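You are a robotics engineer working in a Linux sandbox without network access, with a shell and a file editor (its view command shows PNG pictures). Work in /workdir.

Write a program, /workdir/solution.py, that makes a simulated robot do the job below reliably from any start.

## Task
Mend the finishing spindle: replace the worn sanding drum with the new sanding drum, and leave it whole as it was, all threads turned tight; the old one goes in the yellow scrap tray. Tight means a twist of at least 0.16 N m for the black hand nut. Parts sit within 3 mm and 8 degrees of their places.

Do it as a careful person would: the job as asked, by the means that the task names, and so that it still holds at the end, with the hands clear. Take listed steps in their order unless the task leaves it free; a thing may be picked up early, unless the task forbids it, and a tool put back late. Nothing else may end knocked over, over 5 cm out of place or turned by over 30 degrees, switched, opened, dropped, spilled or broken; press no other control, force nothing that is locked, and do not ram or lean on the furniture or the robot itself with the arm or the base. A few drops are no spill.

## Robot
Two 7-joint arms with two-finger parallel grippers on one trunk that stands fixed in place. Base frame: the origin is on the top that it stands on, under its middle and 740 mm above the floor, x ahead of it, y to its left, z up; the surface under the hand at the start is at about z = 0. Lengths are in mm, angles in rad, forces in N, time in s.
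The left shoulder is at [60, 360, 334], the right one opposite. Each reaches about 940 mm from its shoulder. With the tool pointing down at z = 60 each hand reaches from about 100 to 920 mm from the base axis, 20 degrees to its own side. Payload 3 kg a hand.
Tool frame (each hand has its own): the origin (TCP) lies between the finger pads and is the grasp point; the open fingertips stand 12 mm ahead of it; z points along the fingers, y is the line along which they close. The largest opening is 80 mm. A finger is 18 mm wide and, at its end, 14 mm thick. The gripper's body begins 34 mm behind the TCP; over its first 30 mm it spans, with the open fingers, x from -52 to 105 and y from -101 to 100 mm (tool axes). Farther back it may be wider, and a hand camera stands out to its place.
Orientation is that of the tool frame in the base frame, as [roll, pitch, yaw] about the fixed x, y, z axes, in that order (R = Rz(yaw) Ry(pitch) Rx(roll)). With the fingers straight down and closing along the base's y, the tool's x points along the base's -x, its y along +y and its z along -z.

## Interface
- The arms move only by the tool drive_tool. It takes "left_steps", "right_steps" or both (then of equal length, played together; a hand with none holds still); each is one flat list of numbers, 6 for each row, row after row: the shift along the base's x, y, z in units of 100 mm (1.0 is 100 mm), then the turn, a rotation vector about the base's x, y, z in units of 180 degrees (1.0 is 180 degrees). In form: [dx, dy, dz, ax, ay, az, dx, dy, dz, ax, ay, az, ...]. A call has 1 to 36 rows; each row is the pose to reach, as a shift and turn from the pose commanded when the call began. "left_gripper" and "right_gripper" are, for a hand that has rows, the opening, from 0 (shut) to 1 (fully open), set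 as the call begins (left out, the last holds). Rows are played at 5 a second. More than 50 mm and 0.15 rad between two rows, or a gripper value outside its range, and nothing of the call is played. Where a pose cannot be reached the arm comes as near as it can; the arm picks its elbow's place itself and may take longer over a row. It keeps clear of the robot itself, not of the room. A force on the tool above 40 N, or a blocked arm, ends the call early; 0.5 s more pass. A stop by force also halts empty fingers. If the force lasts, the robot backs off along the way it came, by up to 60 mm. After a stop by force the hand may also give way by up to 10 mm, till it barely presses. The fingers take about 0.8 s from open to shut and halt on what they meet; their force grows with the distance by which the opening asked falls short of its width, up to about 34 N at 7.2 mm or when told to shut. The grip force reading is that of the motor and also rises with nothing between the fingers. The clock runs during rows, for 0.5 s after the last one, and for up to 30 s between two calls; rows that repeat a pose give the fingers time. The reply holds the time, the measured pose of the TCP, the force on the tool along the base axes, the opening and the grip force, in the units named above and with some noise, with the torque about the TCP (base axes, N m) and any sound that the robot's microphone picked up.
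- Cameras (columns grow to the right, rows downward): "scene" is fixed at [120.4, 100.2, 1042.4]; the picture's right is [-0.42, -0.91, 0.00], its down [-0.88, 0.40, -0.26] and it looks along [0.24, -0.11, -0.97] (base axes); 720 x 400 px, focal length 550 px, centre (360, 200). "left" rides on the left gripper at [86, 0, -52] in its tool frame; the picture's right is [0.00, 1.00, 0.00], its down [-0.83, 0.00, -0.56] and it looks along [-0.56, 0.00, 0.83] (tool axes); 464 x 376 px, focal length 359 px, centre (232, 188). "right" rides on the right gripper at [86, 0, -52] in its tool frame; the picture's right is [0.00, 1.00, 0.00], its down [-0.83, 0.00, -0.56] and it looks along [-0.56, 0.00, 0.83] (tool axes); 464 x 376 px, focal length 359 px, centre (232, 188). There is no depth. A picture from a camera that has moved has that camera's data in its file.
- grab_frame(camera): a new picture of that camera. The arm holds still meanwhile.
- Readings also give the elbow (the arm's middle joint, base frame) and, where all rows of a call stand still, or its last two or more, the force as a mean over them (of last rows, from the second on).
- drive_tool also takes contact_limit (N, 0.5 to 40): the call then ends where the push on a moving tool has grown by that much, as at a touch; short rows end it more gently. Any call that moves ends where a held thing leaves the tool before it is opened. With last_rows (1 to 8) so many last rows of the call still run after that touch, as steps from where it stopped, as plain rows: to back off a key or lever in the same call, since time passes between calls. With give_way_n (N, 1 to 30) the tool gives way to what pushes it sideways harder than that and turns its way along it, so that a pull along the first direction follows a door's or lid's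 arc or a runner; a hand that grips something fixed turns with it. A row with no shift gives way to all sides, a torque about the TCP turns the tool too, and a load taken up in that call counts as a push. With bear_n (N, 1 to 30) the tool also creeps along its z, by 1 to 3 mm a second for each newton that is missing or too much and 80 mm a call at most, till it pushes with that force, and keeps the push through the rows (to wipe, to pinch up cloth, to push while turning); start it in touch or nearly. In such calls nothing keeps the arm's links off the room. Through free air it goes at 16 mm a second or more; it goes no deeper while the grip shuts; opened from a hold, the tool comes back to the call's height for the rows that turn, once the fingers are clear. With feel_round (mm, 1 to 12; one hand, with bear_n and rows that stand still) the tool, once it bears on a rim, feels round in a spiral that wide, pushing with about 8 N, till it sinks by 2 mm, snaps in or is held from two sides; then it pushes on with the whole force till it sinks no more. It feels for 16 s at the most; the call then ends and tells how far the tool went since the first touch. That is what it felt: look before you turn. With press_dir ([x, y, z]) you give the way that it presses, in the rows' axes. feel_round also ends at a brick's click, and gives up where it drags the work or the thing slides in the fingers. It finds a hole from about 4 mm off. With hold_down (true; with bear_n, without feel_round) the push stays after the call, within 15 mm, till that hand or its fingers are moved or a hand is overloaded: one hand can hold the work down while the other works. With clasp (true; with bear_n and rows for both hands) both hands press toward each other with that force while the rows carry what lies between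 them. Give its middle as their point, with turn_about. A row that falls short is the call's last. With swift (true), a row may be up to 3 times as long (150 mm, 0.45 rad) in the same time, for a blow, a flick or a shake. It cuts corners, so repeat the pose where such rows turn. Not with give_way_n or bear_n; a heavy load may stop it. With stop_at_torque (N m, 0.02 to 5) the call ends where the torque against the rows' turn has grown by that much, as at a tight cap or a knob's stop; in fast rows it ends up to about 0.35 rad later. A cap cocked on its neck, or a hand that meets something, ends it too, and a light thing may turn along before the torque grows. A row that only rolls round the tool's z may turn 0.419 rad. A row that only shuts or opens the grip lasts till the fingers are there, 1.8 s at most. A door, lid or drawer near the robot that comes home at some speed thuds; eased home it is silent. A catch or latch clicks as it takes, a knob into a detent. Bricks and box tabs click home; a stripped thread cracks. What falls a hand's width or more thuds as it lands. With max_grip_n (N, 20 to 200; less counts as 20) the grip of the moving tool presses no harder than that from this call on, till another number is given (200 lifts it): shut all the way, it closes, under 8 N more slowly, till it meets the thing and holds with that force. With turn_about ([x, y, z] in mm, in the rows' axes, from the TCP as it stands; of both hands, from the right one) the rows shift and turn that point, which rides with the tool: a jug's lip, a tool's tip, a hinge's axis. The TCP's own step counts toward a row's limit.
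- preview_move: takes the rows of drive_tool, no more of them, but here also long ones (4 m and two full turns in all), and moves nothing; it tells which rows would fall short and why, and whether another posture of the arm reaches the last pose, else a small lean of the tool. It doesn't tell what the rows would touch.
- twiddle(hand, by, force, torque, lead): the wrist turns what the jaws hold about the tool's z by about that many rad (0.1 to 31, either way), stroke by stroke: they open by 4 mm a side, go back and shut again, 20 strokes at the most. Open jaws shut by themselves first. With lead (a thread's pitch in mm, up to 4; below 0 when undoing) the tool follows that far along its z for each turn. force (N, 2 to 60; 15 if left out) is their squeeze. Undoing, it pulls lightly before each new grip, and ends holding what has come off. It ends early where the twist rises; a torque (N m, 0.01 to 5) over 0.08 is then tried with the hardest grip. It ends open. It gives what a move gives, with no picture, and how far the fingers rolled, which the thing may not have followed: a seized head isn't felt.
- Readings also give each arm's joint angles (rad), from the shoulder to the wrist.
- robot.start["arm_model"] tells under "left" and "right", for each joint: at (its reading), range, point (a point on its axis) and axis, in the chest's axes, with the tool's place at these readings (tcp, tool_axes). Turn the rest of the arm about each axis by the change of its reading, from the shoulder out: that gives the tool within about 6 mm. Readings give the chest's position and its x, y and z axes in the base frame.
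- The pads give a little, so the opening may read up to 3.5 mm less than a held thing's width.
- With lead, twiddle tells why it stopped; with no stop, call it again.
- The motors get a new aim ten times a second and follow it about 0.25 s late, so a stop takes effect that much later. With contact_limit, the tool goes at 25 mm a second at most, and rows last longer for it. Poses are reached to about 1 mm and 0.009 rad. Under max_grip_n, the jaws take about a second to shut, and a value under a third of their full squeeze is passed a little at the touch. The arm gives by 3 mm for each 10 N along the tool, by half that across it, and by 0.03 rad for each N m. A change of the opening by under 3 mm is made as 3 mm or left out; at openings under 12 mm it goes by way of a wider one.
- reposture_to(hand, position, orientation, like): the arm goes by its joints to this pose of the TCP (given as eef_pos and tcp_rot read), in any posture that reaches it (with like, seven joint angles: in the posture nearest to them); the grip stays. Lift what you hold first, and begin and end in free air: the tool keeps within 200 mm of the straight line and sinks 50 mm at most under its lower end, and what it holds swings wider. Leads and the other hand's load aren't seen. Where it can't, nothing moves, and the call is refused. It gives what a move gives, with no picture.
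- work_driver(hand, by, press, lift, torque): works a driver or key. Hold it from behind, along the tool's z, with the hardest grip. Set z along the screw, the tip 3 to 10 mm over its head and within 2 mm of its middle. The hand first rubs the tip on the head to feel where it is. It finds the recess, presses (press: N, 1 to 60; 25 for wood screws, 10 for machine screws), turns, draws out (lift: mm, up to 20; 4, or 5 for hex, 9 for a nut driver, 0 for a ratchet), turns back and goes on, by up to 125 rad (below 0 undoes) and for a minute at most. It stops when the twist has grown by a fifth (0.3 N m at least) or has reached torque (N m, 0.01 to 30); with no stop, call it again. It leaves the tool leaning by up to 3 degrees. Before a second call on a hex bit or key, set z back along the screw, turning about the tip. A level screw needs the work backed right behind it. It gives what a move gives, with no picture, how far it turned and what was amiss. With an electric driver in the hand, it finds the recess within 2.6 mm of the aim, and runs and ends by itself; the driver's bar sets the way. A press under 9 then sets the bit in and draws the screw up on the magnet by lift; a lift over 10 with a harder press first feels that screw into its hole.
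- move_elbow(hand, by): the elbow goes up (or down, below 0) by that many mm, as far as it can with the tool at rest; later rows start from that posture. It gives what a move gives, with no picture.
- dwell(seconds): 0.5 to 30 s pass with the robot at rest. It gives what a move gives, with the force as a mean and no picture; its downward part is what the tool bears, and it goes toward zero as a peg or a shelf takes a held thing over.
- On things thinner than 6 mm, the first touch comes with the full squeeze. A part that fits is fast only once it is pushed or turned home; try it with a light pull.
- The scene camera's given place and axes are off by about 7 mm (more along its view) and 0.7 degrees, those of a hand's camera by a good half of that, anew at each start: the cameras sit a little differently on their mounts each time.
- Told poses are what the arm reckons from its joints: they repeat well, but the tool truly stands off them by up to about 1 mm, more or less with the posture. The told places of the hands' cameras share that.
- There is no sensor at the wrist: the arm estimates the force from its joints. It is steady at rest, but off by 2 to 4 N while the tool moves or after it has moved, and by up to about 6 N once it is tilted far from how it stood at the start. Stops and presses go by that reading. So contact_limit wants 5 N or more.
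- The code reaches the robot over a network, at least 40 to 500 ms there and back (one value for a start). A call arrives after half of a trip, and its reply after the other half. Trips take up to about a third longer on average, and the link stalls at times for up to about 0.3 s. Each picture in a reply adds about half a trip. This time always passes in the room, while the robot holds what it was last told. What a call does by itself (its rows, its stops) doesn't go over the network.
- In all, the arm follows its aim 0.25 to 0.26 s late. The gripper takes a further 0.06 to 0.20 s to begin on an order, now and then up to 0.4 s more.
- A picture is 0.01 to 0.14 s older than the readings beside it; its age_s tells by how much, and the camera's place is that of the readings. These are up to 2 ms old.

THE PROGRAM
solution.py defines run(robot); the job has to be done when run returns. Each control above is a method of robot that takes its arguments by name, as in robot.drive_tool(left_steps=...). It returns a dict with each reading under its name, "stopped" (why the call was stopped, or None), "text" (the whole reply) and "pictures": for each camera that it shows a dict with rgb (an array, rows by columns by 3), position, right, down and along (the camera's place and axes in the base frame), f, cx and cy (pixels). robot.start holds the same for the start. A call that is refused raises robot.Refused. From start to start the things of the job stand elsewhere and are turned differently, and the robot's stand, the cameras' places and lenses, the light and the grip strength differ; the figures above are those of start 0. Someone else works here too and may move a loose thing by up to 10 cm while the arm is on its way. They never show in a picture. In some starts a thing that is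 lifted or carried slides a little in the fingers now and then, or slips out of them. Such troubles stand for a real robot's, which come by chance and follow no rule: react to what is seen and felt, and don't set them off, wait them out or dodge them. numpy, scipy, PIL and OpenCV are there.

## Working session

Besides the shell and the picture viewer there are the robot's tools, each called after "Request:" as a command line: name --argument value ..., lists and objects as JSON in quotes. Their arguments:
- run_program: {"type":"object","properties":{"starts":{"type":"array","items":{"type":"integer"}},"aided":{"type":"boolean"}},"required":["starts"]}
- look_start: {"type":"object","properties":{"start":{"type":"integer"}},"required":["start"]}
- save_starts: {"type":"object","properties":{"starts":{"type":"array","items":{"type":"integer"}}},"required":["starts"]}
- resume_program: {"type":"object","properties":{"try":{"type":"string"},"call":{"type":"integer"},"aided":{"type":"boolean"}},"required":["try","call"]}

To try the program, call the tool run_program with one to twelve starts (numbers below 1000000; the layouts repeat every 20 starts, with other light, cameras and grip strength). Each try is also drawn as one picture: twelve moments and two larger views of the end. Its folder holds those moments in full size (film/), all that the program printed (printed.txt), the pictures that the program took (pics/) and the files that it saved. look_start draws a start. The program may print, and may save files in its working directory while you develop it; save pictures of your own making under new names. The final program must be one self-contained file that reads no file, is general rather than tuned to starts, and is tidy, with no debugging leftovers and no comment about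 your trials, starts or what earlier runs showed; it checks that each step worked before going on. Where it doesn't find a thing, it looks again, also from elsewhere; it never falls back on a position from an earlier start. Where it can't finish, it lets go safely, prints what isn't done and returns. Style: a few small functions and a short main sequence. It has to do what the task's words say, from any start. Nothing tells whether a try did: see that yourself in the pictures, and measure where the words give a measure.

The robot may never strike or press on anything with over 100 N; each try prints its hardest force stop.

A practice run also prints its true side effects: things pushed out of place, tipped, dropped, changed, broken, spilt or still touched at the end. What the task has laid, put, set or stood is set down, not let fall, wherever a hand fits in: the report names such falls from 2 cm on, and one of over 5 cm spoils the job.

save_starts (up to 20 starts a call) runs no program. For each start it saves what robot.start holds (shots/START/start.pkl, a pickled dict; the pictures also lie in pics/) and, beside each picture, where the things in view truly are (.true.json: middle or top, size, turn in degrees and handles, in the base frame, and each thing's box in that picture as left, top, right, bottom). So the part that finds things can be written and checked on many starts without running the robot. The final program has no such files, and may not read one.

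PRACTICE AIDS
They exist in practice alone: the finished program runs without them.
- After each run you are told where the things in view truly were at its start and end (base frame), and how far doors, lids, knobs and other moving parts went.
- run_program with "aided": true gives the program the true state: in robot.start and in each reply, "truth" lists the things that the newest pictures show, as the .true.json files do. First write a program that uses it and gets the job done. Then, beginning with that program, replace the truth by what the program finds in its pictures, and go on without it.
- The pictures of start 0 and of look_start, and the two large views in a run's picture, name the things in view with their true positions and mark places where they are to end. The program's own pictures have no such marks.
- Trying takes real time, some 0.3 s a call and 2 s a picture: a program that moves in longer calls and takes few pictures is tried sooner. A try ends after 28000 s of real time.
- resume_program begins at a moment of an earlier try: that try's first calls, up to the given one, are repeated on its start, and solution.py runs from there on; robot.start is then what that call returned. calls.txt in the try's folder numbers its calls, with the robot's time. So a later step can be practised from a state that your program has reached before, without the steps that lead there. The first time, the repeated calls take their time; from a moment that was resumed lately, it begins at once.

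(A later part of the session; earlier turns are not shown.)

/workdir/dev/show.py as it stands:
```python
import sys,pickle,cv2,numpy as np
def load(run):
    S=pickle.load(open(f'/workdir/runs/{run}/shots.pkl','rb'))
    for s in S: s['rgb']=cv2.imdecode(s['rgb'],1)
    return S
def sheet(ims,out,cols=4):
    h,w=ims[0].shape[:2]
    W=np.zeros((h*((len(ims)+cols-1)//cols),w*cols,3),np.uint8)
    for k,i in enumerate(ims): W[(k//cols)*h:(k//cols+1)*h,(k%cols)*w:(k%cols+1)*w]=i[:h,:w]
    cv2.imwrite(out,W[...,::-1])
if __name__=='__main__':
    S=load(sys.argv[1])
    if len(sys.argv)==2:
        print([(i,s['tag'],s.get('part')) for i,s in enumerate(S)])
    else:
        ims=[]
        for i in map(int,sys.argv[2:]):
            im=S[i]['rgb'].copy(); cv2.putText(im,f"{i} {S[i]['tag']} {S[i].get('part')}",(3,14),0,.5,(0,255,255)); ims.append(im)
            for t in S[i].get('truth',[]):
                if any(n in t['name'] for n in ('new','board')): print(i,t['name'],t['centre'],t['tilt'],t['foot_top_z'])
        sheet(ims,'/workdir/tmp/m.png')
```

```bash
cd /workdir && cat dev/sol.py
```

```text
"""Mend the finishing spindle: swap the worn sanding drum for the new one.

Nut, flange and wheel are gripped from above, the spacer and the drums from the side. The right
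hand takes the wheel, which waits too near the left shoulder; the left hand does the rest. Things
are found by fitting their outlines to pictures from the hand's camera.
Lengths are in mm. The place of a thing is its foot, the middle of its underside.
"""
from contextlib import suppress
from dataclasses import dataclass

import cv2
import numpy as np
from scipy.spatial.transform import Rotation


@dataclass(frozen=True)
class Thing:
    name: str
    colour: str            # of its top face
    radius: float          # of that face, over the corners if it has any
    wall: tuple            # heights above the foot of the lower and upper edge of that face's wall
    bore: float = 0
    corners: int = 0
    oblong: float = 1      # short side over long side
    brim: float = 0        # radius of a wider body below
    seat: float = 0        # height of the foot on the spindle
    top_grip: float = 0    # height of the TCP above the foot in a grip from above
    side_grip: float = 0   # the same from the side, for what sits too deep on the shaft for that
    rest: tuple = (0, 0)   # where it waits on the board, from the spindle


NUT = Thing("hand nut", "dark", 18, (5, 20), 5, corners=8, seat=131, top_grip=19, rest=(112, 215))
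FLANGE = Thing("flange", "steel", 20, (0, 8), 6.4, seat=122, top_grip=13.5, rest=(112, 135))
WHEEL = Thing("brush wheel", "wood", 21, (26, 36), 6.2, brim=47.5, seat=86, top_grip=39, rest=(-118, 220))
SPACER = Thing("spacer", "yellow", 13.7, (0, 14), 7, seat=72, top_grip=14, side_grip=16.5, rest=(45, 105))
WORN = Thing("worn drum", "dark", 27.5, (0, 34), 6.2, seat=38, top_grip=30, side_grip=28, rest=(45, 180))
NEW = Thing("new drum", "dark", 27.5, (0, 34), 6.2, seat=38, top_grip=30, side_grip=28, rest=(45, 180))
TIP = Thing("shaft's tip", "steel", 4.1, (0, 1), seat=141, top_grip=15, side_grip=15)
TRAY = Thing("scrap tray", "yellow", 90, (0, 26), corners=4, oblong=0.92)
STAND = Thing("spindle stand", "dark", 106, (0, 8), corners=4, oblong=0.87)

BOARD_Z, BOARD_HALF = 12, (140, 260)
PLATE_Z, PLATE_HALF = 20, (65, 75)
THREAD_Z, PITCH = 140, 1.5                # where the nut meets its thread; the thread's pitch
TIGHT, LOOSEN = 0.3, 0.9                  # N m
CRUISE_Z = 200                            # at this height of the TCP any load clears the spindle
ROBOT_POSTS = [(15, 0, 60, 999), (60, 360, 100, 999), (60, -360, 100, 999)]   # x, y, radius, top
GAP_Y = 170                               # midway between the mast and the left arm's base
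LOOKOUT = np.array([380.0, 50.0, 380.0])
TRIES = 7

# Tests on log brightness, log red/green and log green/blue, all taken relative to the board.
COLOURS = {
    "dark": lambda light, red, yellow: (light < -0.5) & (yellow < -0.06) & (red < 0.15),
    "steel": lambda light, red, yellow: (light > -0.6) & (yellow < -0.1),
    "yellow": lambda light, red, yellow: (yellow > 0.25) & (red < 0.35) | (light > 0.2),
    "wood": lambda light, red, yellow: (red > 0.06) & (red < 0.4) & (yellow > 0.04),
}


class Setback(Exception):
    """A step went wrong in a way that another try can mend."""


class Failure(Exception):
    """The job cannot go on."""


# ---------------------------------------------------------------- geometry

def pointing(heading, dip):
    """Tool axes with the fingers along a heading, dipped below level (degrees), camera on top."""
    return Rotation.from_euler("yz", [90 + dip, heading], degrees=True).as_matrix() * [-1, -1, 1]


def downward(yaw=0.0):
    return pointing(180 + yaw, 90)


UP = np.array([0.0, 0.0, 1.0])
OVERVIEW = pointing(180, 62)
SIDEWAYS = pointing(-100, 38)
BACK = np.array([np.cos(np.radians(80)), np.sin(np.radians(80)), 0.0])


def span(reach, step):
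    return np.arange(-reach, reach + step / 2, step)


def grid(*axes):
    return np.stack(np.meshgrid(*axes, indexing="ij"), -1).reshape(-1, len(axes))


def patch(reach, step):
    return grid(span(reach, step), span(reach, step), [0])


def spokes(count, first=0.0):
    angles = first + np.arange(count) * 2 * np.pi / count
    return np.c_[np.cos(angles), np.sin(angles), np.zeros(count)]


def apart(a, b):
    """Distance as seen from above."""
    return np.linalg.norm(a[..., :2] - b[..., :2], axis=-1)


def at_height(place, z):
    return np.array([place[0], place[1], z])


def grasp(thing, sideways):
    """From a thing's foot to the TCP that holds it."""
    return thing.side_grip * UP + 3 * BACK if sideways else thing.top_grip * UP


def hover(thing, sideways):
    """From a thing's foot to the TCP that has it in the middle of the picture."""
    if thing is TRAY:
        return np.array([-22.0, 0.0, 180.0])
    return grasp(thing, sideways) + (35 * UP + 50 * BACK if sideways else 50 * UP)


def opening_for(thing):
    return float(np.clip(2 * thing.radius + 20, 48, 76))


def gripper_points(opening):
    """Points on the leading faces of the fingers, body and camera, in the tool frame."""
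    half = opening / 2
    return np.vstack([grid([-9, 9], [-half - 14, -half, half, half + 14], [12]),
                      grid([-9, 9], [-half - 30, half + 30], [-18]),
                      grid([-22, 22], span(100, 10), [-34]),
                      grid([-52, 60, 84, 108], [-15, 0, 15], [-40])])


# ---------------------------------------------------------------- seeing

def log_colours(rgb):
    r, g, b = cv2.split(np.log(cv2.GaussianBlur(np.float32(rgb), (0, 0), 0.9) + 6))
    return np.dstack([(r + g + b) / 3, r - g, g - b])


def board_colour(rgb):
    """The board is the brightest large surface in the near half of an overview."""
    colours = log_colours(rgb[:len(rgb) // 2]).reshape(-1, 3)
    return np.median(colours[colours[:, 0] > np.percentile(colours[:, 0], 65)], axis=0)


@dataclass
class View:
    """A picture in log colours, with the place and axes of its camera."""
    image: np.ndarray
    focal: float
    centre: np.ndarray
    place: np.ndarray
    axes: np.ndarray

    def pixels(self, points):
        seen = (points - self.place) @ self.axes.T
        return np.float32(self.centre + self.focal * seen[..., :2] / np.maximum(seen[..., 2:], 1))

    def colours(self, points):
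        return cv2.remap(self.image, self.pixels(points), None, cv2.INTER_LINEAR, borderValue=(np.nan,) * 3)

    def change(self, points, across):
        return np.nan_to_num(self.colours(points + across) - self.colours(points - across))

    def contrast(self, points, across):
        return np.linalg.norm(self.change(points, across) * [1, 1.5, 1.5], axis=-1)


def fit_mount(view, opening):
    """The camera's true place and axes in the tool frame, from the edges of the dark finger pads."""
    points, outward = [], []
    for side in (-1, 1):
        for along in np.linspace(0, 1, 8):
            points += [[9, side * (opening / 2 + 3.5 + 4.5 * along), 9],
                       [9, side * (opening / 2 + 9), 10.5 * along - 3.5]]
            outward += [[0, 0, 1.5], [0, side, 0]]
    middle = np.mean(points, axis=0)
    swept = np.radians(np.cross(view.axes[2], points - middle))
    error = np.zeros(4)
    for reach, step, roll, gap in ((15, 1, 0, 0.9), (1.6, 0.4, 1.6, 0.5), (0.4, 0.1, 0.4, 0.35)):
        errors = error + grid(*[span(reach, step)] * 2, span(2 * reach, 2 * step), span(roll, 2 * step))
        edges = points - errors[:, None, :3] @ view.axes - errors[:, None, 3:] * swept
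        rises = view.change(edges, gap * np.array(outward))[..., 0]
        best = np.tanh(2 * gap * rises).mean(1).argmax()
        error = errors[best]
    if (rises[best] > 0.15).mean() < 0.75:
        return None
    roll = Rotation.from_rotvec(np.radians(error[3]) * view.axes[2])
    return middle + roll.apply(view.place + error[:3] @ view.axes - middle), roll.apply(view.axes)


def outlines(thing):
    """The rim of a thing's top face and its outward normals, for each way it may be turned."""
    if not thing.corners:
        return [(thing.radius * spokes(32), spokes(32))]
    half = np.pi / thing.corners
    rays, normals = spokes(32, np.pi / 32 - half), spokes(thing.corners).repeat(32 // thing.corners, axis=0)
    rim = thing.radius * np.cos(half) * rays / (rays * normals).sum(1, keepdims=True) * (thing.oblong, 1, 1)
    angles = np.arange(0, 180 if thing.oblong < 1 else 360 / thing.corners, 5)
    return [(turn.apply(rim), turn.apply(normals)) for turn in Rotation.from_rotvec(np.radians(angles[:, None]) * UP)]


def silhouette(view, thing, feet, rim, normals):
    points = feet[:, None] + rim
    wall_shows = ((view.place - points) * normals).sum(-1, keepdims=True) > 0
    return points + np.where(wall_shows, *thing.wall) * UP


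def likeness(view, thing, feet, rim, normals):
    """From 0 to 1 for each foot: the face has the right colour and the silhouette stands out."""
    face = feet[:, None] + rim * np.resize([0.65, 0.8], (32, 1)) + thing.wall[1] * UP
    coloured = COLOURS[thing.colour](*np.moveaxis(view.colours(face), -1, 0))
    edges = view.contrast(silhouette(view, thing, feet, rim, normals), (1 + thing.radius / 8) * normals)
    return coloured.mean(1) * np.tanh(5 * edges).mean(1)


def sharpness(view, thing, feet, rim, normals):
    """For each foot, how exactly rim, silhouette and bore lie on edges of the picture."""
    tops = feet[:, None] + thing.wall[1] * UP
    across = 1.5 * np.linalg.norm(tops[0] - view.place) / view.focal * normals
    edges = [tops + rim, silhouette(view, thing, feet, rim, normals)]
    if thing.bore:
        edges.append(tops + rim * thing.bore / thing.radius)
    return sum(np.sqrt(view.contrast(edge, across) + 0.05).mean(1) for edge in edges)


def best_foot(rate, view, thing, feet):
    scores = np.max([rate(view, thing, feet, *outline) for outline in outlines(thing)], axis=0)
    return feet[scores.argmax()], scores.max()


def locate(view, thing, feet):
    """The thing's exact foot near the likeliest of these feet, and how much it looks like the thing."""
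    foot, score = best_foot(likeness, view, thing, feet)
    reach = 4 + thing.radius / 8
    for reach, step in ((reach, reach / 12), (0.7, 0.1)):
        foot, _ = best_foot(sharpness, view, thing, foot + patch(reach, step))
    return foot, score


# ---------------------------------------------------------------- a hand and its camera

class Hand:
    def __init__(self, robot, name):
        self.robot, self.name, self.load, self.tint = robot, name, None, None
        self.read(robot.start)
        picture, model = robot.start["pictures"][name], robot.start["arm_model"][name]
        self.mount = ((picture["position"] - self.place) @ self.turn,
                      np.array([picture["right"], picture["down"], picture["along"]]) @ self.turn)
        self.optics = picture["f"], np.array([picture["cx"], picture["cy"]]) - 0.5
        self.shoulder = np.array(model["point"][0])
        self.roll_sense = np.sign(np.dot(model["axis"][6], model["tool_axes"][2]))
        self.roll_middle = np.mean(model["range"][6])

    def read(self, reply):
        self.place = np.array(reply[f"{self.name}_eef_pos"], float)
        self.turn = Rotation.from_euler("xyz", reply[f"{self.name}_tcp_rot"]).as_matrix()
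        self.opening, self.squeeze = reply[f"{self.name}_grip_width"], reply[f"{self.name}_grip_force"]
        self.roll = reply[f"{self.name}_joint angles"][6]
        return reply.get("stopped")

    def holds(self, part):
        return self.squeeze > 8 and -7 < self.opening - 2 * part.radius < 3

    def drive(self, rows, **options):
        return self.read(self.robot.drive_tool(**{f"{self.name}_steps": np.ravel(rows).tolist()}, **options))

    def grip(self, opening):
        self.load = None
        self.drive(np.zeros(6), **{f"{self.name}_gripper": opening / 80}, max_grip_n=30)

    def twiddle(self, by, torque):
        lead = float(np.copysign(PITCH, by))
        return self.read(self.robot.twiddle(hand=self.name, by=by, force=20, torque=torque, lead=lead)) or ""

    def swing_and_roll(self, turn):
        """Split a change of orientation so that the wrist rolls the way its joint has room for."""
        swing = Rotation.align_vectors([turn[:, 2]], [self.turn[:, 2]])[0]
        rest = (swing.as_matrix() @ self.turn).T @ turn
        rolls = np.arctan2(rest[1, 0], rest[0, 0]) + np.array([0, -2, 2]) * np.pi
        roll = min(rolls, key=lambda roll: abs(self.roll + self.roll_sense * roll - self.roll_middle))
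        return swing.as_rotvec(), roll * self.turn[:, 2]

    def go(self, place, turn, step=35, **options):
        """One straight move; tells why it was stopped, if it was."""
        shift, (swing, roll) = place - self.place, self.swing_and_roll(turn)
        count = int(min(34, max(np.linalg.norm(shift) / step, np.linalg.norm([swing, roll]) / 0.14))) + 1
        shares = np.minimum(np.arange(1, count + 2) / count, 1)[:, None]
        turns = Rotation.from_rotvec(shares * swing) * Rotation.from_rotvec(shares * roll)
        stopped = self.drive(np.c_[shares * shift / 100, turns.as_rotvec() / np.pi], **options)
        if self.load and not self.holds(self.load):
            self.load = None
            raise Setback("it slipped out of the fingers")
        return stopped

    def move(self, place, turn, within=3.0, **options):
        for _ in range(2):
            stopped = self.go(place, turn, **options)
            if stopped:
                raise Setback(f"the {self.name} hand met something")
            if np.linalg.norm(self.place - place) < within:
                return
        if np.linalg.norm(self.place - place) > 8:
            raise Failure(f"the {self.name} hand cannot reach {place.round()}")

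    def rise(self, step=35):
        if self.place[2] < CRUISE_Z - 3:
            self.move(at_height(self.place, CRUISE_Z), self.turn, step=step)

    def travel(self, place, turn):
        """Up, across and down, unless the hand is all but there."""
        if apart(place, self.place) > 20 or np.abs(turn - self.turn).max() > 0.1:
            self.rise()
            if place[2] < CRUISE_Z:
                self.move(at_height(place, CRUISE_Z), turn)
        self.move(place, turn, within=0.5)

    def lower(self, z, force):
        """Lower the load till it bears on something; tells how far above z the TCP then is."""
        for _ in range(8):
            before = self.place[2]
            if not self.go(at_height(self.place, z - 14), self.turn, step=4, contact_limit=force):
                break
            if self.place[2] < z + 2 or before - self.place[2] < 1:
                break
        return self.place[2] - z

    def withdraw(self, middle):
        """Wait high up beside the work, out of the other hand's way."""
        side = np.sign(self.shoulder[1])
        waiting = np.array([400, middle[1] + side * 560, 380])
        if apart(waiting, self.place) > 30:
            self.travel(np.array([420, side * 300, 380]), downward())
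            self.move(waiting, downward(side * 20))

    def picture(self):
        return self.robot.grab_frame(camera=self.name)["pictures"][self.name]["rgb"]

    def look(self):
        """A view in the base frame, with the fingers blanked out."""
        view = View(log_colours(self.picture()) - self.tint, *self.optics,
                    self.place + self.turn @ self.mount[0], self.mount[1] @ self.turn.T)
        tips = self.place + grid([9], [2.5 - self.opening / 2, self.opening / 2 - 2.5], [10.5]) @ self.turn.T
        (u0, v0), (u1, v1) = view.pixels(tips).astype(int).clip(0)
        view.image[v0:, :u0] = view.image[v1:, u1:] = np.nan
        return view

    def calibrate(self):
        """Learn how the camera sits and how it renders the board, from a few overviews."""
        self.grip(60)
        pictures = []
        for shift in grid([0, -50], [50, 0, -50], [0]):
            self.travel(LOOKOUT + shift, OVERVIEW)
            pictures.append(self.picture())
            brightest = View(log_colours(np.max(pictures, axis=0)), *self.optics, *self.mount)
            mount = len(pictures) >= 3 and fit_mount(brightest, self.opening)
            if mount:
                self.mount, self.tint = mount, np.median([board_colour(rgb) for rgb in pictures], axis=0)
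                return
        raise Failure(f"the {self.name} camera does not see its own fingers")


# ---------------------------------------------------------------- what is where

class Bench:
    def __init__(self):
        self.axis = LOOKOUT
        self.feet = {}

    def on_shaft(self, thing):
        return thing in self.feet and self.feet[thing][2] > PLATE_Z

    def set_axis(self, place):
        self.axis = at_height(place, 0)
        for thing in filter(self.on_shaft, self.feet):
            self.feet[thing] = at_height(place, self.feet[thing][2])

    def note(self, thing, foot):
        self.feet[thing] = foot
        if self.on_shaft(thing):
            self.set_axis(foot)

    def grounded(self, places):
        """These places let down onto plate, board or table; things lean where the board ends."""
        off = np.abs(places[..., :2] - self.axis[:2])
        z = BOARD_Z * np.clip(1 - (off - BOARD_HALF).max(-1) / 35, 0, 1)
        return places * [1, 1, 0] + np.where((off < PLATE_HALF).all(-1), PLATE_Z, z)[..., None] * UP

    def landing(self, part, place):
        """Where a part comes to lie if it is let go above this place."""
        if apart(place, self.axis) < 10:
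            return at_height(self.axis, THREAD_Z if part is NUT else part.seat)
        return self.grounded(place)

    def room(self, points, *ignored):
        """For each point, its distance from the robot and from all things but the ignored."""
        posts = np.array(ROBOT_POSTS + [(*foot[:2], max(thing.radius, thing.brim), foot[2] + thing.wall[1])
                                        for thing, foot in self.feet.items() if thing not in ignored])
        return np.maximum(apart(points[:, None], posts) - posts[:, 2], points[:, 2:] - posts[:, 3]).min(1)

    def hand_room(self, part, foot, turn):
        points = foot + grasp(part, turn is SIDEWAYS) + gripper_points(opening_for(part)) @ turn.T
        in_tray = apart(foot, self.feet[TRAY]) < 30
        return self.room(points, part, TRAY if in_tray else None).min()

    def rest(self, part):
        """The free place on the board nearest to where this part is meant to wait."""
        wish = self.axis + (*part.rest, 0)
        if part is WHEEL:
            wish[1] = np.clip(GAP_Y, self.axis[1], wish[1])
        feet = self.grounded(wish + patch(60, 15))
        feet = feet[(feet[:, 2] == BOARD_Z) & (self.room(feet, part) > max(part.radius, part.brim) + 5)]
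        for foot in sorted(feet, key=lambda foot: apart(foot, wish)):
            if self.hand_room(part, foot, SIDEWAYS if part.side_grip else downward()) > 0:
                return foot
        raise Failure(f"there is no room to put the {part.name} down")

    def where(self, part):
        if self.on_shaft(part):
            return "spindle" if self.feet[part][2] == part.seat else "shaft"
        if part not in self.feet:
            return "unknown"
        if apart(self.feet[part], self.feet[TRAY]) < 45:
            return "tray"
        return "rest" if apart(self.feet[part], self.rest(part)) < 20 else "astray"


# ---------------------------------------------------------------- finding things

def search(hand, bench, thing, near):
    """Find a thing from high above: first over this place, then further afield."""
    finds = []
    for shift in grid([0, -80], [0, -150, 150], [0]):
        lookout = at_height(np.clip(near + shift, (260, -150, 0), (400, 150, 0)), LOOKOUT[2])
        hand.travel(lookout, OVERVIEW)
        step = max(4, thing.radius / 10)
        feet = at_height(lookout, BOARD_Z) + grid(span(240, step), span(280, step), [0])
        if thing is not STAND:
            feet = bench.grounded(feet[feet[:, 0] < bench.axis[0] + BOARD_HALF[0] + 10])
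            feet = feet[bench.room(feet, thing, TRAY) > thing.radius - 10]
        finds.append(locate(hand.look(), thing, feet))
        if finds[-1][1] > 0.85:
            break
    foot, score = max(finds, key=lambda find: find[1])
    if score < 0.6:
        raise Failure(f"the {thing.name} is nowhere to be seen")
    return foot


def survey(hand, bench):
    bench.set_axis(search(hand, bench, STAND, LOOKOUT))
    for thing in (WORN, SPACER, WHEEL, FLANGE, TIP, NUT):
        bench.note(thing, at_height(bench.axis, thing.seat))
    for thing in (TRAY, NEW):
        bench.note(thing, search(hand, bench, thing, bench.axis + (-40, -120, 0)))


def stance(hand, bench, part, foot, sideways):
    """The orientation in which the hand has room to hold a part that stands at this foot."""
    if sideways or part is TRAY:
        return SIDEWAYS if sideways else downward()
    reach = foot - hand.shoulder
    yaws = [yaw for yaw in span(180, 10) if abs(yaw - np.degrees(np.arctan2(reach[1], reach[0]))) < 100]
    rooms = {yaw: min(bench.hand_room(part, foot, downward(yaw)), 10) for yaw in yaws}
    yaw = max(yaws, key=lambda yaw: rooms[yaw] - abs(yaw) / 25)
    if rooms[yaw] < -8:
        raise Failure(f"there is no room for the hand at the {part.name}")
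    return downward(yaw)


def sight(hand, bench, thing, sideways=False):
    """Measure a thing's place from close by. False if it had gone and had to be searched for."""
    foot = bench.feet[thing]
    hand.travel(foot + hover(thing, sideways), stance(hand, bench, thing, foot, sideways))
    seen, score = locate(hand.look(), thing, foot + patch(16, 2))
    if score > 0.45 and apart(seen, foot) < 15:
        bench.note(thing, seen)
        return True
    if bench.on_shaft(thing):
        stand = search(hand, bench, STAND, foot)
        if apart(stand, bench.axis) > 12:
            bench.set_axis(stand)
            return False
    bench.note(thing, search(hand, bench, thing, foot))
    return False


def sight_spindle(hand, bench, sideways):
    """Measure the spindle's axis by the topmost part on it, or by the bare shaft."""
    parts = [part for part in (NUT, FLANGE, WHEEL, SPACER, NEW) if bench.on_shaft(part)]
    if not sight(hand, bench, parts[0] if parts else TIP, sideways):
        raise Setback("the spindle was not where it had been")


# ---------------------------------------------------------------- handling parts

def unscrew(hand):
    if not any("come off" in hand.twiddle(-20, LOOSEN) for _ in range(6)):
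        raise Setback("it did not come off its thread")


def screw_tight(hand, bench):
    hand.load = None
    tight = any("twist" in hand.twiddle(20, TIGHT) for _ in range(5))
    foot_z = hand.place[2] - NUT.top_grip
    home = tight and abs(foot_z - NUT.seat) < 4.5
    bench.note(NUT, at_height(bench.axis, NUT.seat if home else max(foot_z, NUT.seat + 1)))


def pick_up(hand, bench, part, sideways):
    hand.grip(opening_for(part))
    if not sight(hand, bench, part, sideways):
        raise Setback("it was not where it had been")
    foot = bench.feet[part]
    place, turn = foot + grasp(part, sideways), stance(hand, bench, part, foot, sideways)
    hand.travel(foot + hover(part, sideways), turn)
    hand.move(place, turn, within=0.5, step=8, contact_limit=8)
    hand.grip(0)
    if not hand.holds(part):
        raise Setback("the fingers missed it")
    if part is NUT and bench.on_shaft(NUT):
        unscrew(hand)
    hand.load, hand.sideways = part, sideways
    del bench.feet[part]
    hand.rise(step=12)


def set_down(hand, bench, foot):
    part, sideways = hand.load, hand.sideways
    place = foot + grasp(part, sideways)
    hand.travel(place + 25 * UP, stance(hand, bench, part, foot, sideways))
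    if not -13 < hand.lower(place[2], 6) < 16:
        raise Setback("it did not come to stand where it should")
    hand.grip(opening_for(part) - 8)
    bench.note(part, foot)
    sight(hand, bench, part, sideways)


def slide_on(hand, bench):
    part, sideways = hand.load, hand.sideways
    foot = bench.landing(part, bench.axis)
    place = foot + grasp(part, sideways)
    hand.travel(at_height(place, CRUISE_Z), SIDEWAYS if sideways else downward())
    if not -4 < hand.lower(place[2], 7 if part is NUT else 10) < 12:
        raise Setback("it did not go down onto its seat")
    bench.note(part, foot)
    if part is NUT:
        screw_tight(hand, bench)
    hand.grip(opening_for(part))
    sight(hand, bench, part, sideways)


def scrap(hand, bench):
    sight(hand, bench, TRAY)
    set_down(hand, bench, bench.feet[TRAY] + 4 * UP)
    sight(hand, bench, TRAY)


def hop(hand, bench, part, goal):
    """One pick and place toward the goal. A grip from the side leads only from or to the rest."""
    origin = bench.where(part)
    if origin == "shaft" or part.side_grip and origin != "rest" and "spindle" in (origin, goal):
        goal = "rest"
    sideways = bool(part.side_grip) and "spindle" in (origin, goal)
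    if goal == "spindle":
        hand.grip(opening_for(part))
        sight_spindle(hand, bench, sideways)
    pick_up(hand, bench, part, sideways)
    if goal == "spindle":
        slide_on(hand, bench)
    elif goal == "tray":
        scrap(hand, bench)
    else:
        set_down(hand, bench, bench.rest(part))


def recover(hand, bench, part):
    """After a setback: put down what is still held, and rise with an open hand."""
    if hand.load:
        with suppress(Setback):
            hand.rise(step=12)
            set_down(hand, bench, bench.rest(part))
    if part not in bench.feet:
        bench.note(part, bench.landing(part, hand.place))
    if hand.load:
        raise Failure(f"the {part.name} could not be put down")
    hand.grip(opening_for(part))
    hand.rise()


def bring(hand, bench, part, goal):
    """Move a part till it is seen at its goal: "rest", "tray" or "spindle"."""
    for _ in range(TRIES):
        if bench.where(part) == goal:
            return
        try:
            hop(hand, bench, part, goal)
        except Setback as setback:
            print(f"{part.name}: {setback}; trying again")
            recover(hand, bench, part)
    if bench.where(part) != goal:
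        raise Failure(f"the {part.name} did not get to the {goal}")


def let_go(hand, bench):
    """Lower what is held onto whatever is below, open the hand and take it away."""
    if hand.load:
        with suppress(Setback):
            hand.lower(hand.load.top_grip, 6)
    hand.grip(80)
    hand.withdraw(bench.axis)


# ---------------------------------------------------------------- the job

def take_over(hand, other, bench):
    other.withdraw(bench.axis)
    if hand.tint is None:
        hand.calibrate()


def mend(left, right, bench):
    take_over(left, right, bench)
    survey(left, bench)
    for part, goal in ((NUT, "rest"), (FLANGE, "rest"), (WHEEL, "rest"), (SPACER, "rest"), (WORN, "tray"),
                       (NEW, "spindle"), (SPACER, "spindle"), (WHEEL, "spindle"), (FLANGE, "spindle"),
                       (NUT, "spindle")):
        hand, other = (right, left) if part is WHEEL else (left, right)
        take_over(hand, other, bench)
        bring(hand, bench, part, goal)
    left.grip(80)
    for thing in (TRAY, WORN):
        sight(left, bench, thing)
    bring(left, bench, WORN, "tray")


def run(robot):
    left, right, bench = Hand(robot, "left"), Hand(robot, "right"), Bench()
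    try:
        mend(left, right, bench)
        print("The new drum is fitted, the nut is tight and the worn drum is in the scrap tray.")
    except (Failure, Setback, robot.Refused) as trouble:
        missing = [part.name for part in (NEW, SPACER, WHEEL, FLANGE, NUT) if not bench.on_shaft(part)]
        print(f"The spindle is not mended: {trouble}. Not on the spindle: {', '.join(missing)}.")
    for hand in (left, right):
        with suppress(Failure, Setback, robot.Refused):
            let_go(hand, bench)
```

```bash
cd /workdir && cat dev/wrap.py; ls runs | tail -20; cmp solution.py <(cat dev/sol.py dev/wrap.py) && echo same
```

```text
# ================= development wrapper
import pickle, traceback
_run, _locate, _fit, _print = run, locate, fit_mount, print
LOG, SHOTS = [], []
NAMES={'hand nut':'black hand nut','flange':'steel flange','brush wheel':'polishing brush wheel','spacer':'brass spacer','worn drum':'worn sanding drum','new drum':'new sanding drum','scrap tray':'yellow scrap tray',"shaft's tip":'spindle stand','spindle stand':'spindle stand'}
np.set_printoptions(precision=1,suppress=True,linewidth=200)
def print(*a): LOG.append('PRINT '+' '.join(map(str,a))); _print(*a)
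def locate(view,thing,feet):
    f,sc=_locate(view,thing,feet); s=SHOTS[-1]
    t=[t for t in s['truth'] or [] if t['name']==NAMES[thing.name]]
    e=None if f is None or not t else f[:2]-t[0]['centre'][:2]
    s.update(tag='near' if len(feet)<400 else 'search',part=thing.name,found=f,score=sc,vplace=view.place,vaxes=view.axes,mid=feet.mean(0))
    LOG.append(f"  SEE #{len(SHOTS)-1} {s['tag']} {thing.name} like {sc:.2f} at {f} err {e} true {(t[0]['centre'],t[0]['tilt']) if t else None}")
    return f,sc
DEEP=True
def fit_mount(view,opening):
    m=_fit(view,opening); LOG.append(f"  CAL {None if m is None else view.axes@(m[0]-view.place)}"); return m
class Spy:
    def __init__(s,r): s.r=r; s.start=r.start; s.Refused=r.Refused; s.last={'left':r.start,'right':r.start}; s.n=0
    def __getattr__(s,name):
        def call(**kw):
            if HOOK: HOOK(s,name,kw)
            r=getattr(s.r,name)(**kw); s.n+=1
            h=kw.get('hand') or kw.get('camera') or ('left' if 'left_steps' in kw else 'right')
            if name=='grab_frame':
                l=s.last[h]; c=dict(r['pictures'][h]); c.update(tag='cal',part=None,arm=h,p=np.array(l[h+'_eef_pos']),R=Rotation.from_euler('xyz',l[h+'_tcp_rot']).as_matrix(),w=l[h+'_grip_width'],truth=r.get('truth'),call=s.n)
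                c['rgb']=cv2.imencode('.png',c['rgb'])[1]; SHOTS.append(c)
            else:
                s.last[h]=r
                ex=[l for l in r['text'].split('\n') if not l.startswith(('left_','right_','chest','time','left joints','right joints')) and 'changed by as much' not in l]
                LOG.append(f"{s.n} t={r['time']} {h} {name[:5]} p={r[h+'_eef_pos']} w={r[h+'_grip_width']} gf={r[h+'_grip_force']} F={r[h+'_wrist_force']} q={np.array(r[h+'_joint angles'])} el={np.array(r[h+'_elbow']).round().astype(int)} {'lim' if 'contact_limit' in kw else ''} {str(ex)[:260] if ex else ''}")
            return r
        return call
HOOK=None
def run(robot):
    try: _run(Spy(robot))
    except Exception: _print(traceback.format_exc()[-900:])
    finally:
        open('log.txt','w').write('\n'.join(LOG)+'\n'); pickle.dump(SHOTS,open('shots.pkl','wb'))
016_start15
017_start15
018_start15
019_start15
020_start15
021_start10
021_start2
021_start3
021_start4
021_start5
021_start6
021_start7
021_start8
022_start0
023_start0
023_start15
024_start15
025_start15
026_start15
027_start15
same
```

```bash
cd /workdir && ls -la runs/025_start15 runs/026_start15 runs/027_start15 | head -40; cat dev/show2.py
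```

```text
runs/025_start15:
total 2428
drwxr-xr-x  4 agent agent    4096 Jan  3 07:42 .
drwxr-xr-x 38 agent agent    4096 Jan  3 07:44 ..
-rw-r--r--  1 agent agent    1026 Jan  1  1970 calls.txt
drwxr-xr-x  2 agent agent    4096 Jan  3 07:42 film
-rw-r--r--  1 agent agent 1407293 Jan  1  1970 film.png
drwxr-xr-x  2 agent agent    4096 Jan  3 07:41 pics
-rw-r--r--  1 agent agent    3132 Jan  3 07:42 printed.txt
-rw-r--r--  1 agent agent 1019506 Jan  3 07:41 room.png
-rw-r--r--  1 agent agent   28812 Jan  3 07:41 solution.py

runs/026_start15:
total 1236
drwxr-xr-x  4 agent agent    4096 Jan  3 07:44 .
drwxr-xr-x 38 agent agent    4096 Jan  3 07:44 ..
-rw-r--r--  1 agent agent     271 Jan  1  1970 calls.txt
drwxr-xr-x  2 agent agent    4096 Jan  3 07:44 film
-rw-r--r--  1 agent agent 1211849 Jan  1  1970 film.png
drwxr-xr-x  2 agent agent    4096 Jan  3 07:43 pics
-rw-r--r--  1 agent agent     921 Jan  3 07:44 printed.txt
-rw-r--r--  1 agent agent   28379 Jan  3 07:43 solution.py

runs/027_start15:
total 1232
drwxr-xr-x  3 agent agent    4096 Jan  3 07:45 .
drwxr-xr-x 38 agent agent    4096 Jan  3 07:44 ..
-rw-r--r--  1 agent agent     271 Jan  1  1970 calls.txt
drwxr-xr-x  2 agent agent    4096 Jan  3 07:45 film
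-rw-r--r--  1 agent agent 1212018 Jan  1  1970 film.png
-rw-r--r--  1 agent agent     901 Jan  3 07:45 printed.txt
-rw-r--r--  1 agent agent   27266 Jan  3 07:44 solution.py
import sys; sys.path.insert(0,'/workdir/dev')
from show import *
import sol
from sol import *
TH={t.name:t for t in vars(sol).values() if isinstance(t,Thing)}
def draw(s):
    im=s['rgb'].copy()
    if s.get('found') is not None:
        v=View(None,s['f'],np.array([s['cx'],s['cy']])-.5,s['vplace'],s['vaxes']); t=TH[s['part']]
        for u in v.pixels(s['found']+spokes(24)*t.radius*(np.cos(np.pi/t.corners) if t.corners else 1)+t.wall[1]*UP): cv2.circle(im,tuple(np.round(u).astype(int).tolist()),1,(0,255,0),-1)
    cv2.putText(im,f"{s['tag']} {s.get('part')} {s.get('score',0):.2f}",(3,14),0,.5,(0,255,255)); return im
if __name__=='__main__':
    ims=[]
    for a in sys.argv[1:]:
        if '_' in a: S=load(a)
        else: ims.append(draw(S[int(a)]))
    sheet(ims,'/workdir/tmp/m.png',min(4,len(ims)))
```

Request:
run_program --starts '[15,8,14,17]' --aided true

```text
start 15: the program ran to its end; ended at 958 s after 329 calls; force stops 0; side effects: none; picture: runs/028_start15/film.png
truly, at the start (base frame, mm): new sanding drum middle [183.0, -25.0, 29.0], turned 53.0 degrees; polishing brush wheel middle [320.0, 160.0, 104.0], turned -90.0 degrees; steel flange middle [320.0, 160.0, 126.0], turned -90.0 degrees; black hand nut middle [320.0, 160.0, 141.0], turned -90.0 degrees; worn sanding drum middle [320.0, 160.0, 55.0], turned -90.0 degrees; scrap tray top [375.0, -15.0, 16.0], turned -90.0 degrees; spindle leaflet middle [584.0, 169.0, 133.0], turned -92.0 degrees; yellow scrap tray middle [375.0, -15.0, 25.0], turned -90.0 degrees; blue work t-shirt middle [432.0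, 643.0, 44.0], its own corners (two of the hem, then the upper outer ends) [[338.0, 635.0, 4.0], [443.0, 661.0, 2.0], [351.0, 514.0, 12.0], [363.0, 702.0, 1.0]], the middle of its top edge [542.0, 611.0, 4.0], 12% lying open; orange buffing cloth middle [436.0, -269.0, 15.0], its own corners [[385.0, -249.0, 1.0], [322.0, -302.0, 12.0], [536.0, -237.0, 1.0], [494.0, -168.0, 1.0]], 30% lying open; spindle stand middle [320.0, 160.0, 77.0], turned -90.0 degrees
truly, at the end (base frame, mm): new sanding drum middle [320.0, 160.0, 55.0], turned 34.0 degrees; polishing brush wheel middle [321.0, 160.0, 104.0], turned -90.0 degrees; steel flange middle [320.0, 160.0, 126.0], turned -84.0 degrees; black hand nut middle [320.0, 160.0, 141.0], turned -114.0 degrees; worn sanding drum middle [378.0, -16.0, 33.0], turned -83.0 degrees; scrap tray top [375.0, -15.0, 16.0], turned -90.0 degrees; blue work t-shirt middle [432.0, 643.0, 44.0], its own corners (two of the hem, then the upper outer ends) [[338.0, 635.0, 4.0], [443.0, 661.0, 2.0], [351.0, 514.0, 12.0], [363.0, 702.0, 1.0]], the middle of its top edge [542.0, 611.0, 4.0], 12% lying open; orange buffing cloth middle [436.0, -269.0, 15.0], its own corners [[385.0, -249.0, 1.0], [322.0, -302.0, 12.0], [536.0, -237.0, 1.0], [494.0, -168.0, 1.0]], 30% lying open
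hand nut: it slipped out of the fingers; trying again
hand nut: it slipped out of the fingers; trying again
The new drum is fitted, the nut is tight and the worn drum is in the scrap tray.

start 8: the program ran to its end; ended at 798 s after 327 calls; force stops 0; side effects: none; picture: runs/028_start8/film.png
truly, at the start (base frame, mm): new sanding drum middle [301.0, 10.0, 29.0], turned 50.0 degrees; polishing brush wheel middle [370.0, 160.0, 104.0], turned -90.0 degrees; steel flange middle [370.0, 160.0, 126.0], turned -90.0 degrees; black hand nut middle [370.0, 160.0, 141.0], turned -90.0 degrees; worn sanding drum middle [370.0, 160.0, 55.0], turned -90.0 degrees; scrap tray top [425.0, -15.0, 16.0], turned -90.0 degrees; blue work t-shirt middle [482.0, 643.0, 44.0], its own corners (two of the hem, then the upper outer ends) [[388.0, 635.0, 4.0], [492.0, 662.0, 2.0], [401.0, 514.0, 12.0], [413.0, 702.0, 1.0]], the middle of its top edge [592.0, 611.0, 4.0], 12% lying open; spindle leaflet middle [628.0, 220.0, 133.0], turned -91.0 degrees; yellow scrap tray middle [425.0, -15.0, 25.0], turned -90.0 degrees; orange buffing cloth middle [486.0, -269.0, 15.0], its own corners [[435.0, -249.0, 1.0], [372.0, -302.0, 12.0], [586.0, -237.0, 1.0], [544.0, -168.0, 1.0]], 30% lying open; spindle stand middle [370.0, 160.0, 77.0], turned -90.0 degrees; spindle board middle [370.0, 160.0, 6.0], turned -90.0 degrees
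truly, at the end (base frame, mm): new sanding drum middle [370.0, 160.0, 55.0], turned 51.0 degrees; polishing brush wheel middle [370.0, 160.0, 104.0], turned -90.0 degrees; steel flange middle [370.0, 160.0, 126.0], turned -91.0 degrees; black hand nut middle [370.0, 160.0, 141.0], turned -88.0 degrees; worn sanding drum middle [426.0, -17.0, 33.0], turned -90.0 degrees; scrap tray top [425.0, -15.0, 16.0], turned -90.0 degrees; blue work t-shirt middle [482.0, 643.0, 44.0], its own corners (two of the hem, then the upper outer ends) [[388.0, 635.0, 4.0], [492.0, 662.0, 2.0], [401.0, 514.0, 12.0], [413.0, 702.0, 1.0]], the middle of its top edge [592.0, 611.0, 4.0], 12% lying open; orange buffing cloth middle [486.0, -269.0, 15.0], its own corners [[435.0, -249.0, 1.0], [372.0, -302.0, 12.0], [586.0, -237.0, 1.0], [544.0, -168.0, 1.0]], 30% lying open
The new drum is fitted, the nut is tight and the worn drum is in the scrap tray.

start 14: the program ran to its end; ended at 901 s after 315 calls; force stops 0; side effects: none; picture: runs/028_start14/film.png
truly, at the start (base frame, mm): new sanding drum middle [147.0, -179.0, 29.0], turned -101.0 degrees; polishing brush wheel middle [270.0, 10.0, 104.0], turned -90.0 degrees; steel flange middle [270.0, 10.0, 126.0], turned -90.0 degrees; black hand nut middle [270.0, 10.0, 141.0], turned -90.0 degrees; scrap tray top [273.0, -165.0, 16.0], turned 75.0 degrees; spindle leaflet middle [532.0, -6.0, 133.0], turned -92.0 degrees; yellow scrap tray middle [273.0, -165.0, 25.0], turned 75.0 degrees; orange buffing cloth middle [386.0, -419.0, 15.0], its own corners [[335.0, -399.0, 1.0], [272.0, -452.0, 12.0], [486.0, -387.0, 1.0], [444.0, -318.0, 1.0]], 30% lying open; spindle stand middle [270.0, 10.0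, 77.0], turned -90.0 degrees
truly, at the end (base frame, mm): polishing brush wheel middle [270.0, 10.0, 104.0], turned -90.0 degrees; steel flange middle [270.0, 10.0, 126.0], turned -90.0 degrees; black hand nut middle [270.0, 10.0, 141.0], turned -114.0 degrees; worn sanding drum middle [275.0, -167.0, 33.0], turned -84.0 degrees; scrap tray top [268.0, -163.0, 16.0], turned 75.0 degrees; orange buffing cloth middle [386.0, -419.0, 15.0], its own corners [[335.0, -399.0, 1.0], [272.0, -452.0, 12.0], [486.0, -387.0, 1.0], [444.0, -318.0, 1.0]], 30% lying open
The new drum is fitted, the nut is tight and the worn drum is in the scrap tray.

start 17: the program ran to its end; ended at 831 s after 322 calls; force stops 0; side effects: none; picture: runs/028_start17/film.png
truly, at the start (base frame, mm): new sanding drum middle [184.0, -216.0, 29.0], turned -35.0 degrees; polishing brush wheel middle [320.0, -40.0, 104.0], turned -90.0 degrees; steel flange middle [320.0, -40.0, 126.0], turned -90.0 degrees; black hand nut middle [320.0, -40.0, 141.0], turned -90.0 degrees; worn sanding drum middle [320.0, -40.0, 55.0], turned -90.0 degrees; scrap tray top [375.0, -215.0, 16.0], turned -90.0 degrees; spindle leaflet middle [578.0, -45.0, 133.0], turned -89.0 degrees; spindle stand middle [320.0, -40.0, 77.0], turned -90.0 degrees; spindle board middle [320.0, -40.0, 6.0], turned -90.0 degrees; orange buffing cloth middle [436.0, -469.0, 15.0], its own corners [[385.0, -449.0, 1.0], [322.0, -502.0, 12.0], [536.0, -437.0, 1.0], [494.0, -368.0, 1.0]], 30% lying open; yellow scrap tray middle [375.0, -215.0, 25.0], turned -90.0 degrees
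truly, at the end (base frame, mm): new sanding drum middle [320.0, -39.0, 55.0], turned -47.0 degrees; worn sanding drum middle [377.0, -216.0, 33.0], turned -89.0 degrees; scrap tray top [375.0, -215.0, 16.0], turned -90.0 degrees; orange buffing cloth middle [436.0, -469.0, 15.0], its own corners [[385.0, -449.0, 1.0], [322.0, -502.0, 12.0], [536.0, -437.0, 1.0], [494.0, -368.0, 1.0]], 30% lying open
The new drum is fitted, the nut is tight and the worn drum is in the scrap tray.
```

```bash
cd /workdir && for r in runs/028_start*; do echo == $r; grep -n -E "leant|short|PRINT|thud|crack|click|stopp" $r/log.txt | cut -c1-330 | head -30; done
```

```text
== runs/028_start14
31:33 t=233.0 left twidd p=[269.3, 9.8, 162.8] w=34.8 gf=19.5 F=[0.0, 0.8, -0.7] q=[ 0.4 -0.1  0.6  2.7  0.1  0.6  1.7] el=[ 68 303 656]  ['fingers rolled: -12.566', 'strokes: 5', 'stopped: it has come off its thread and is still held']
290:294 t=864.9 left twidd p=[269.9, 10.6, 149.3] w=54.0 gf=0.1 F=[0.2, 0.3, 1.7] q=[ 0.6 -0.1  0.4  2.7  0.1  0.5 -1.4] el=[ 86 301 654]  ['fingers rolled: 2.129', 'strokes: 3', 'stopped: the twist at the wrist rose to the torque asked for']
306:PRINT The new drum is fitted, the nut is tight and the worn drum is in the scrap tray.
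== runs/028_start15
32:34 t=240.3 left twidd p=[320.7, 158.9, 164.0] w=34.6 gf=20.1 F=[-1.5, -1.1, -0.5] q=[-0.1 -0.5  0.9  2.9  0.6  0.6  2. ] el=[-31 290 640]  ['fingers rolled: -12.566', 'strokes: 5', 'stopped: it has come off its thread and is still held']
35:37 t=248.3 left drive p=[432.7, 374.7, 55.6] w=18.2 gf=0.0 F=[-2.0, -0.8, -0.2] q=[-0.2  0.2  0.2  2.8 -0.2  0.2  0.1] el=[201 382 628]  ['stopped in row 6 (left hand): the held thing left the tool; the commanded pose is now the measured one']
36:PRINT hand nut: it slipped out of the fingers; trying again
282:285 t=723.5 left drive p=[433.3, 374.8, 173.5] w=17.8 gf=0.2 F=[-1.5, -0.2, -0.9] q=[-0.5 -0.2  0.5  2.8  0.2  0.6 -0.2] el=[ 72 322 658]  ['heard: thud', 'stopped in row 13 (left hand): the held thing left the tool; the commanded pose is now the measured one']
283:PRINT hand nut: it slipped out of the fingers; trying again
308:310 t=922.7 left twidd p=[320.3, 160.2, 153.5] w=53.9 gf=0.1 F=[-0.8, -0.6, 0.5] q=[ 0.9 -0.3 -0.3  2.9 -0.2  0.5 -1.6] el=[ 68 391 659]  ['fingers rolled: 1.763', 'strokes: 3', 'stopped: the twist at the wrist rose to the torque asked for']
322:PRINT The new drum is fitted, the nut is tight and the worn drum is in the scrap tray.
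== runs/028_start17
31:33 t=223.6 left twidd p=[319.5, -39.3, 164.7] w=37.4 gf=16.5 F=[-1.1, -1.6, -1.0] q=[ 0.6  0.1  0.4  2.5 -0.1  0.6  1.7] el=[124 278 644]  ['fingers rolled: -12.566', 'strokes: 5', 'stopped: it has come off its thread and is still held']
298:302 t=802.8 left twidd p=[318.9, -39.2, 150.3] w=57.4 gf=0.1 F=[-0.4, -0.8, -0.8] q=[ 0.1  0.2  0.8  2.5 -0.2  0.6 -1.8] el=[155 285 637]  ['fingers rolled: 1.518', 'strokes: 4', 'stopped: the twist at the wrist rose to the torque asked for']
313:PRINT The new drum is fitted, the nut is tight and the worn drum is in the scrap tray.
== runs/028_start8
31:33 t=221.5 left twidd p=[370.0, 160.3, 163.3] w=37.4 gf=17.0 F=[2.0, 1.0, 0.8] q=[-0.5 -0.4  1.2  2.8  0.7  0.6  2. ] el=[  0 245 634]  ['fingers rolled: -9.425', 'strokes: 4', 'stopped: it has come off its thread and is still held']
302:306 t=770.3 left twidd p=[370.1, 159.9, 148.7] w=57.4 gf=0.0 F=[1.2, -0.1, 0.5] q=[ 0.5 -0.2  0.   2.8  0.   0.5 -1.7] el=[ 85 341 659]  ['fingers rolled: 2.356', 'strokes: 3', 'stopped: the twist at the wrist rose to the torque asked for']
318:PRINT The new drum is fitted, the nut is tight and the worn drum is in the scrap tray.
```

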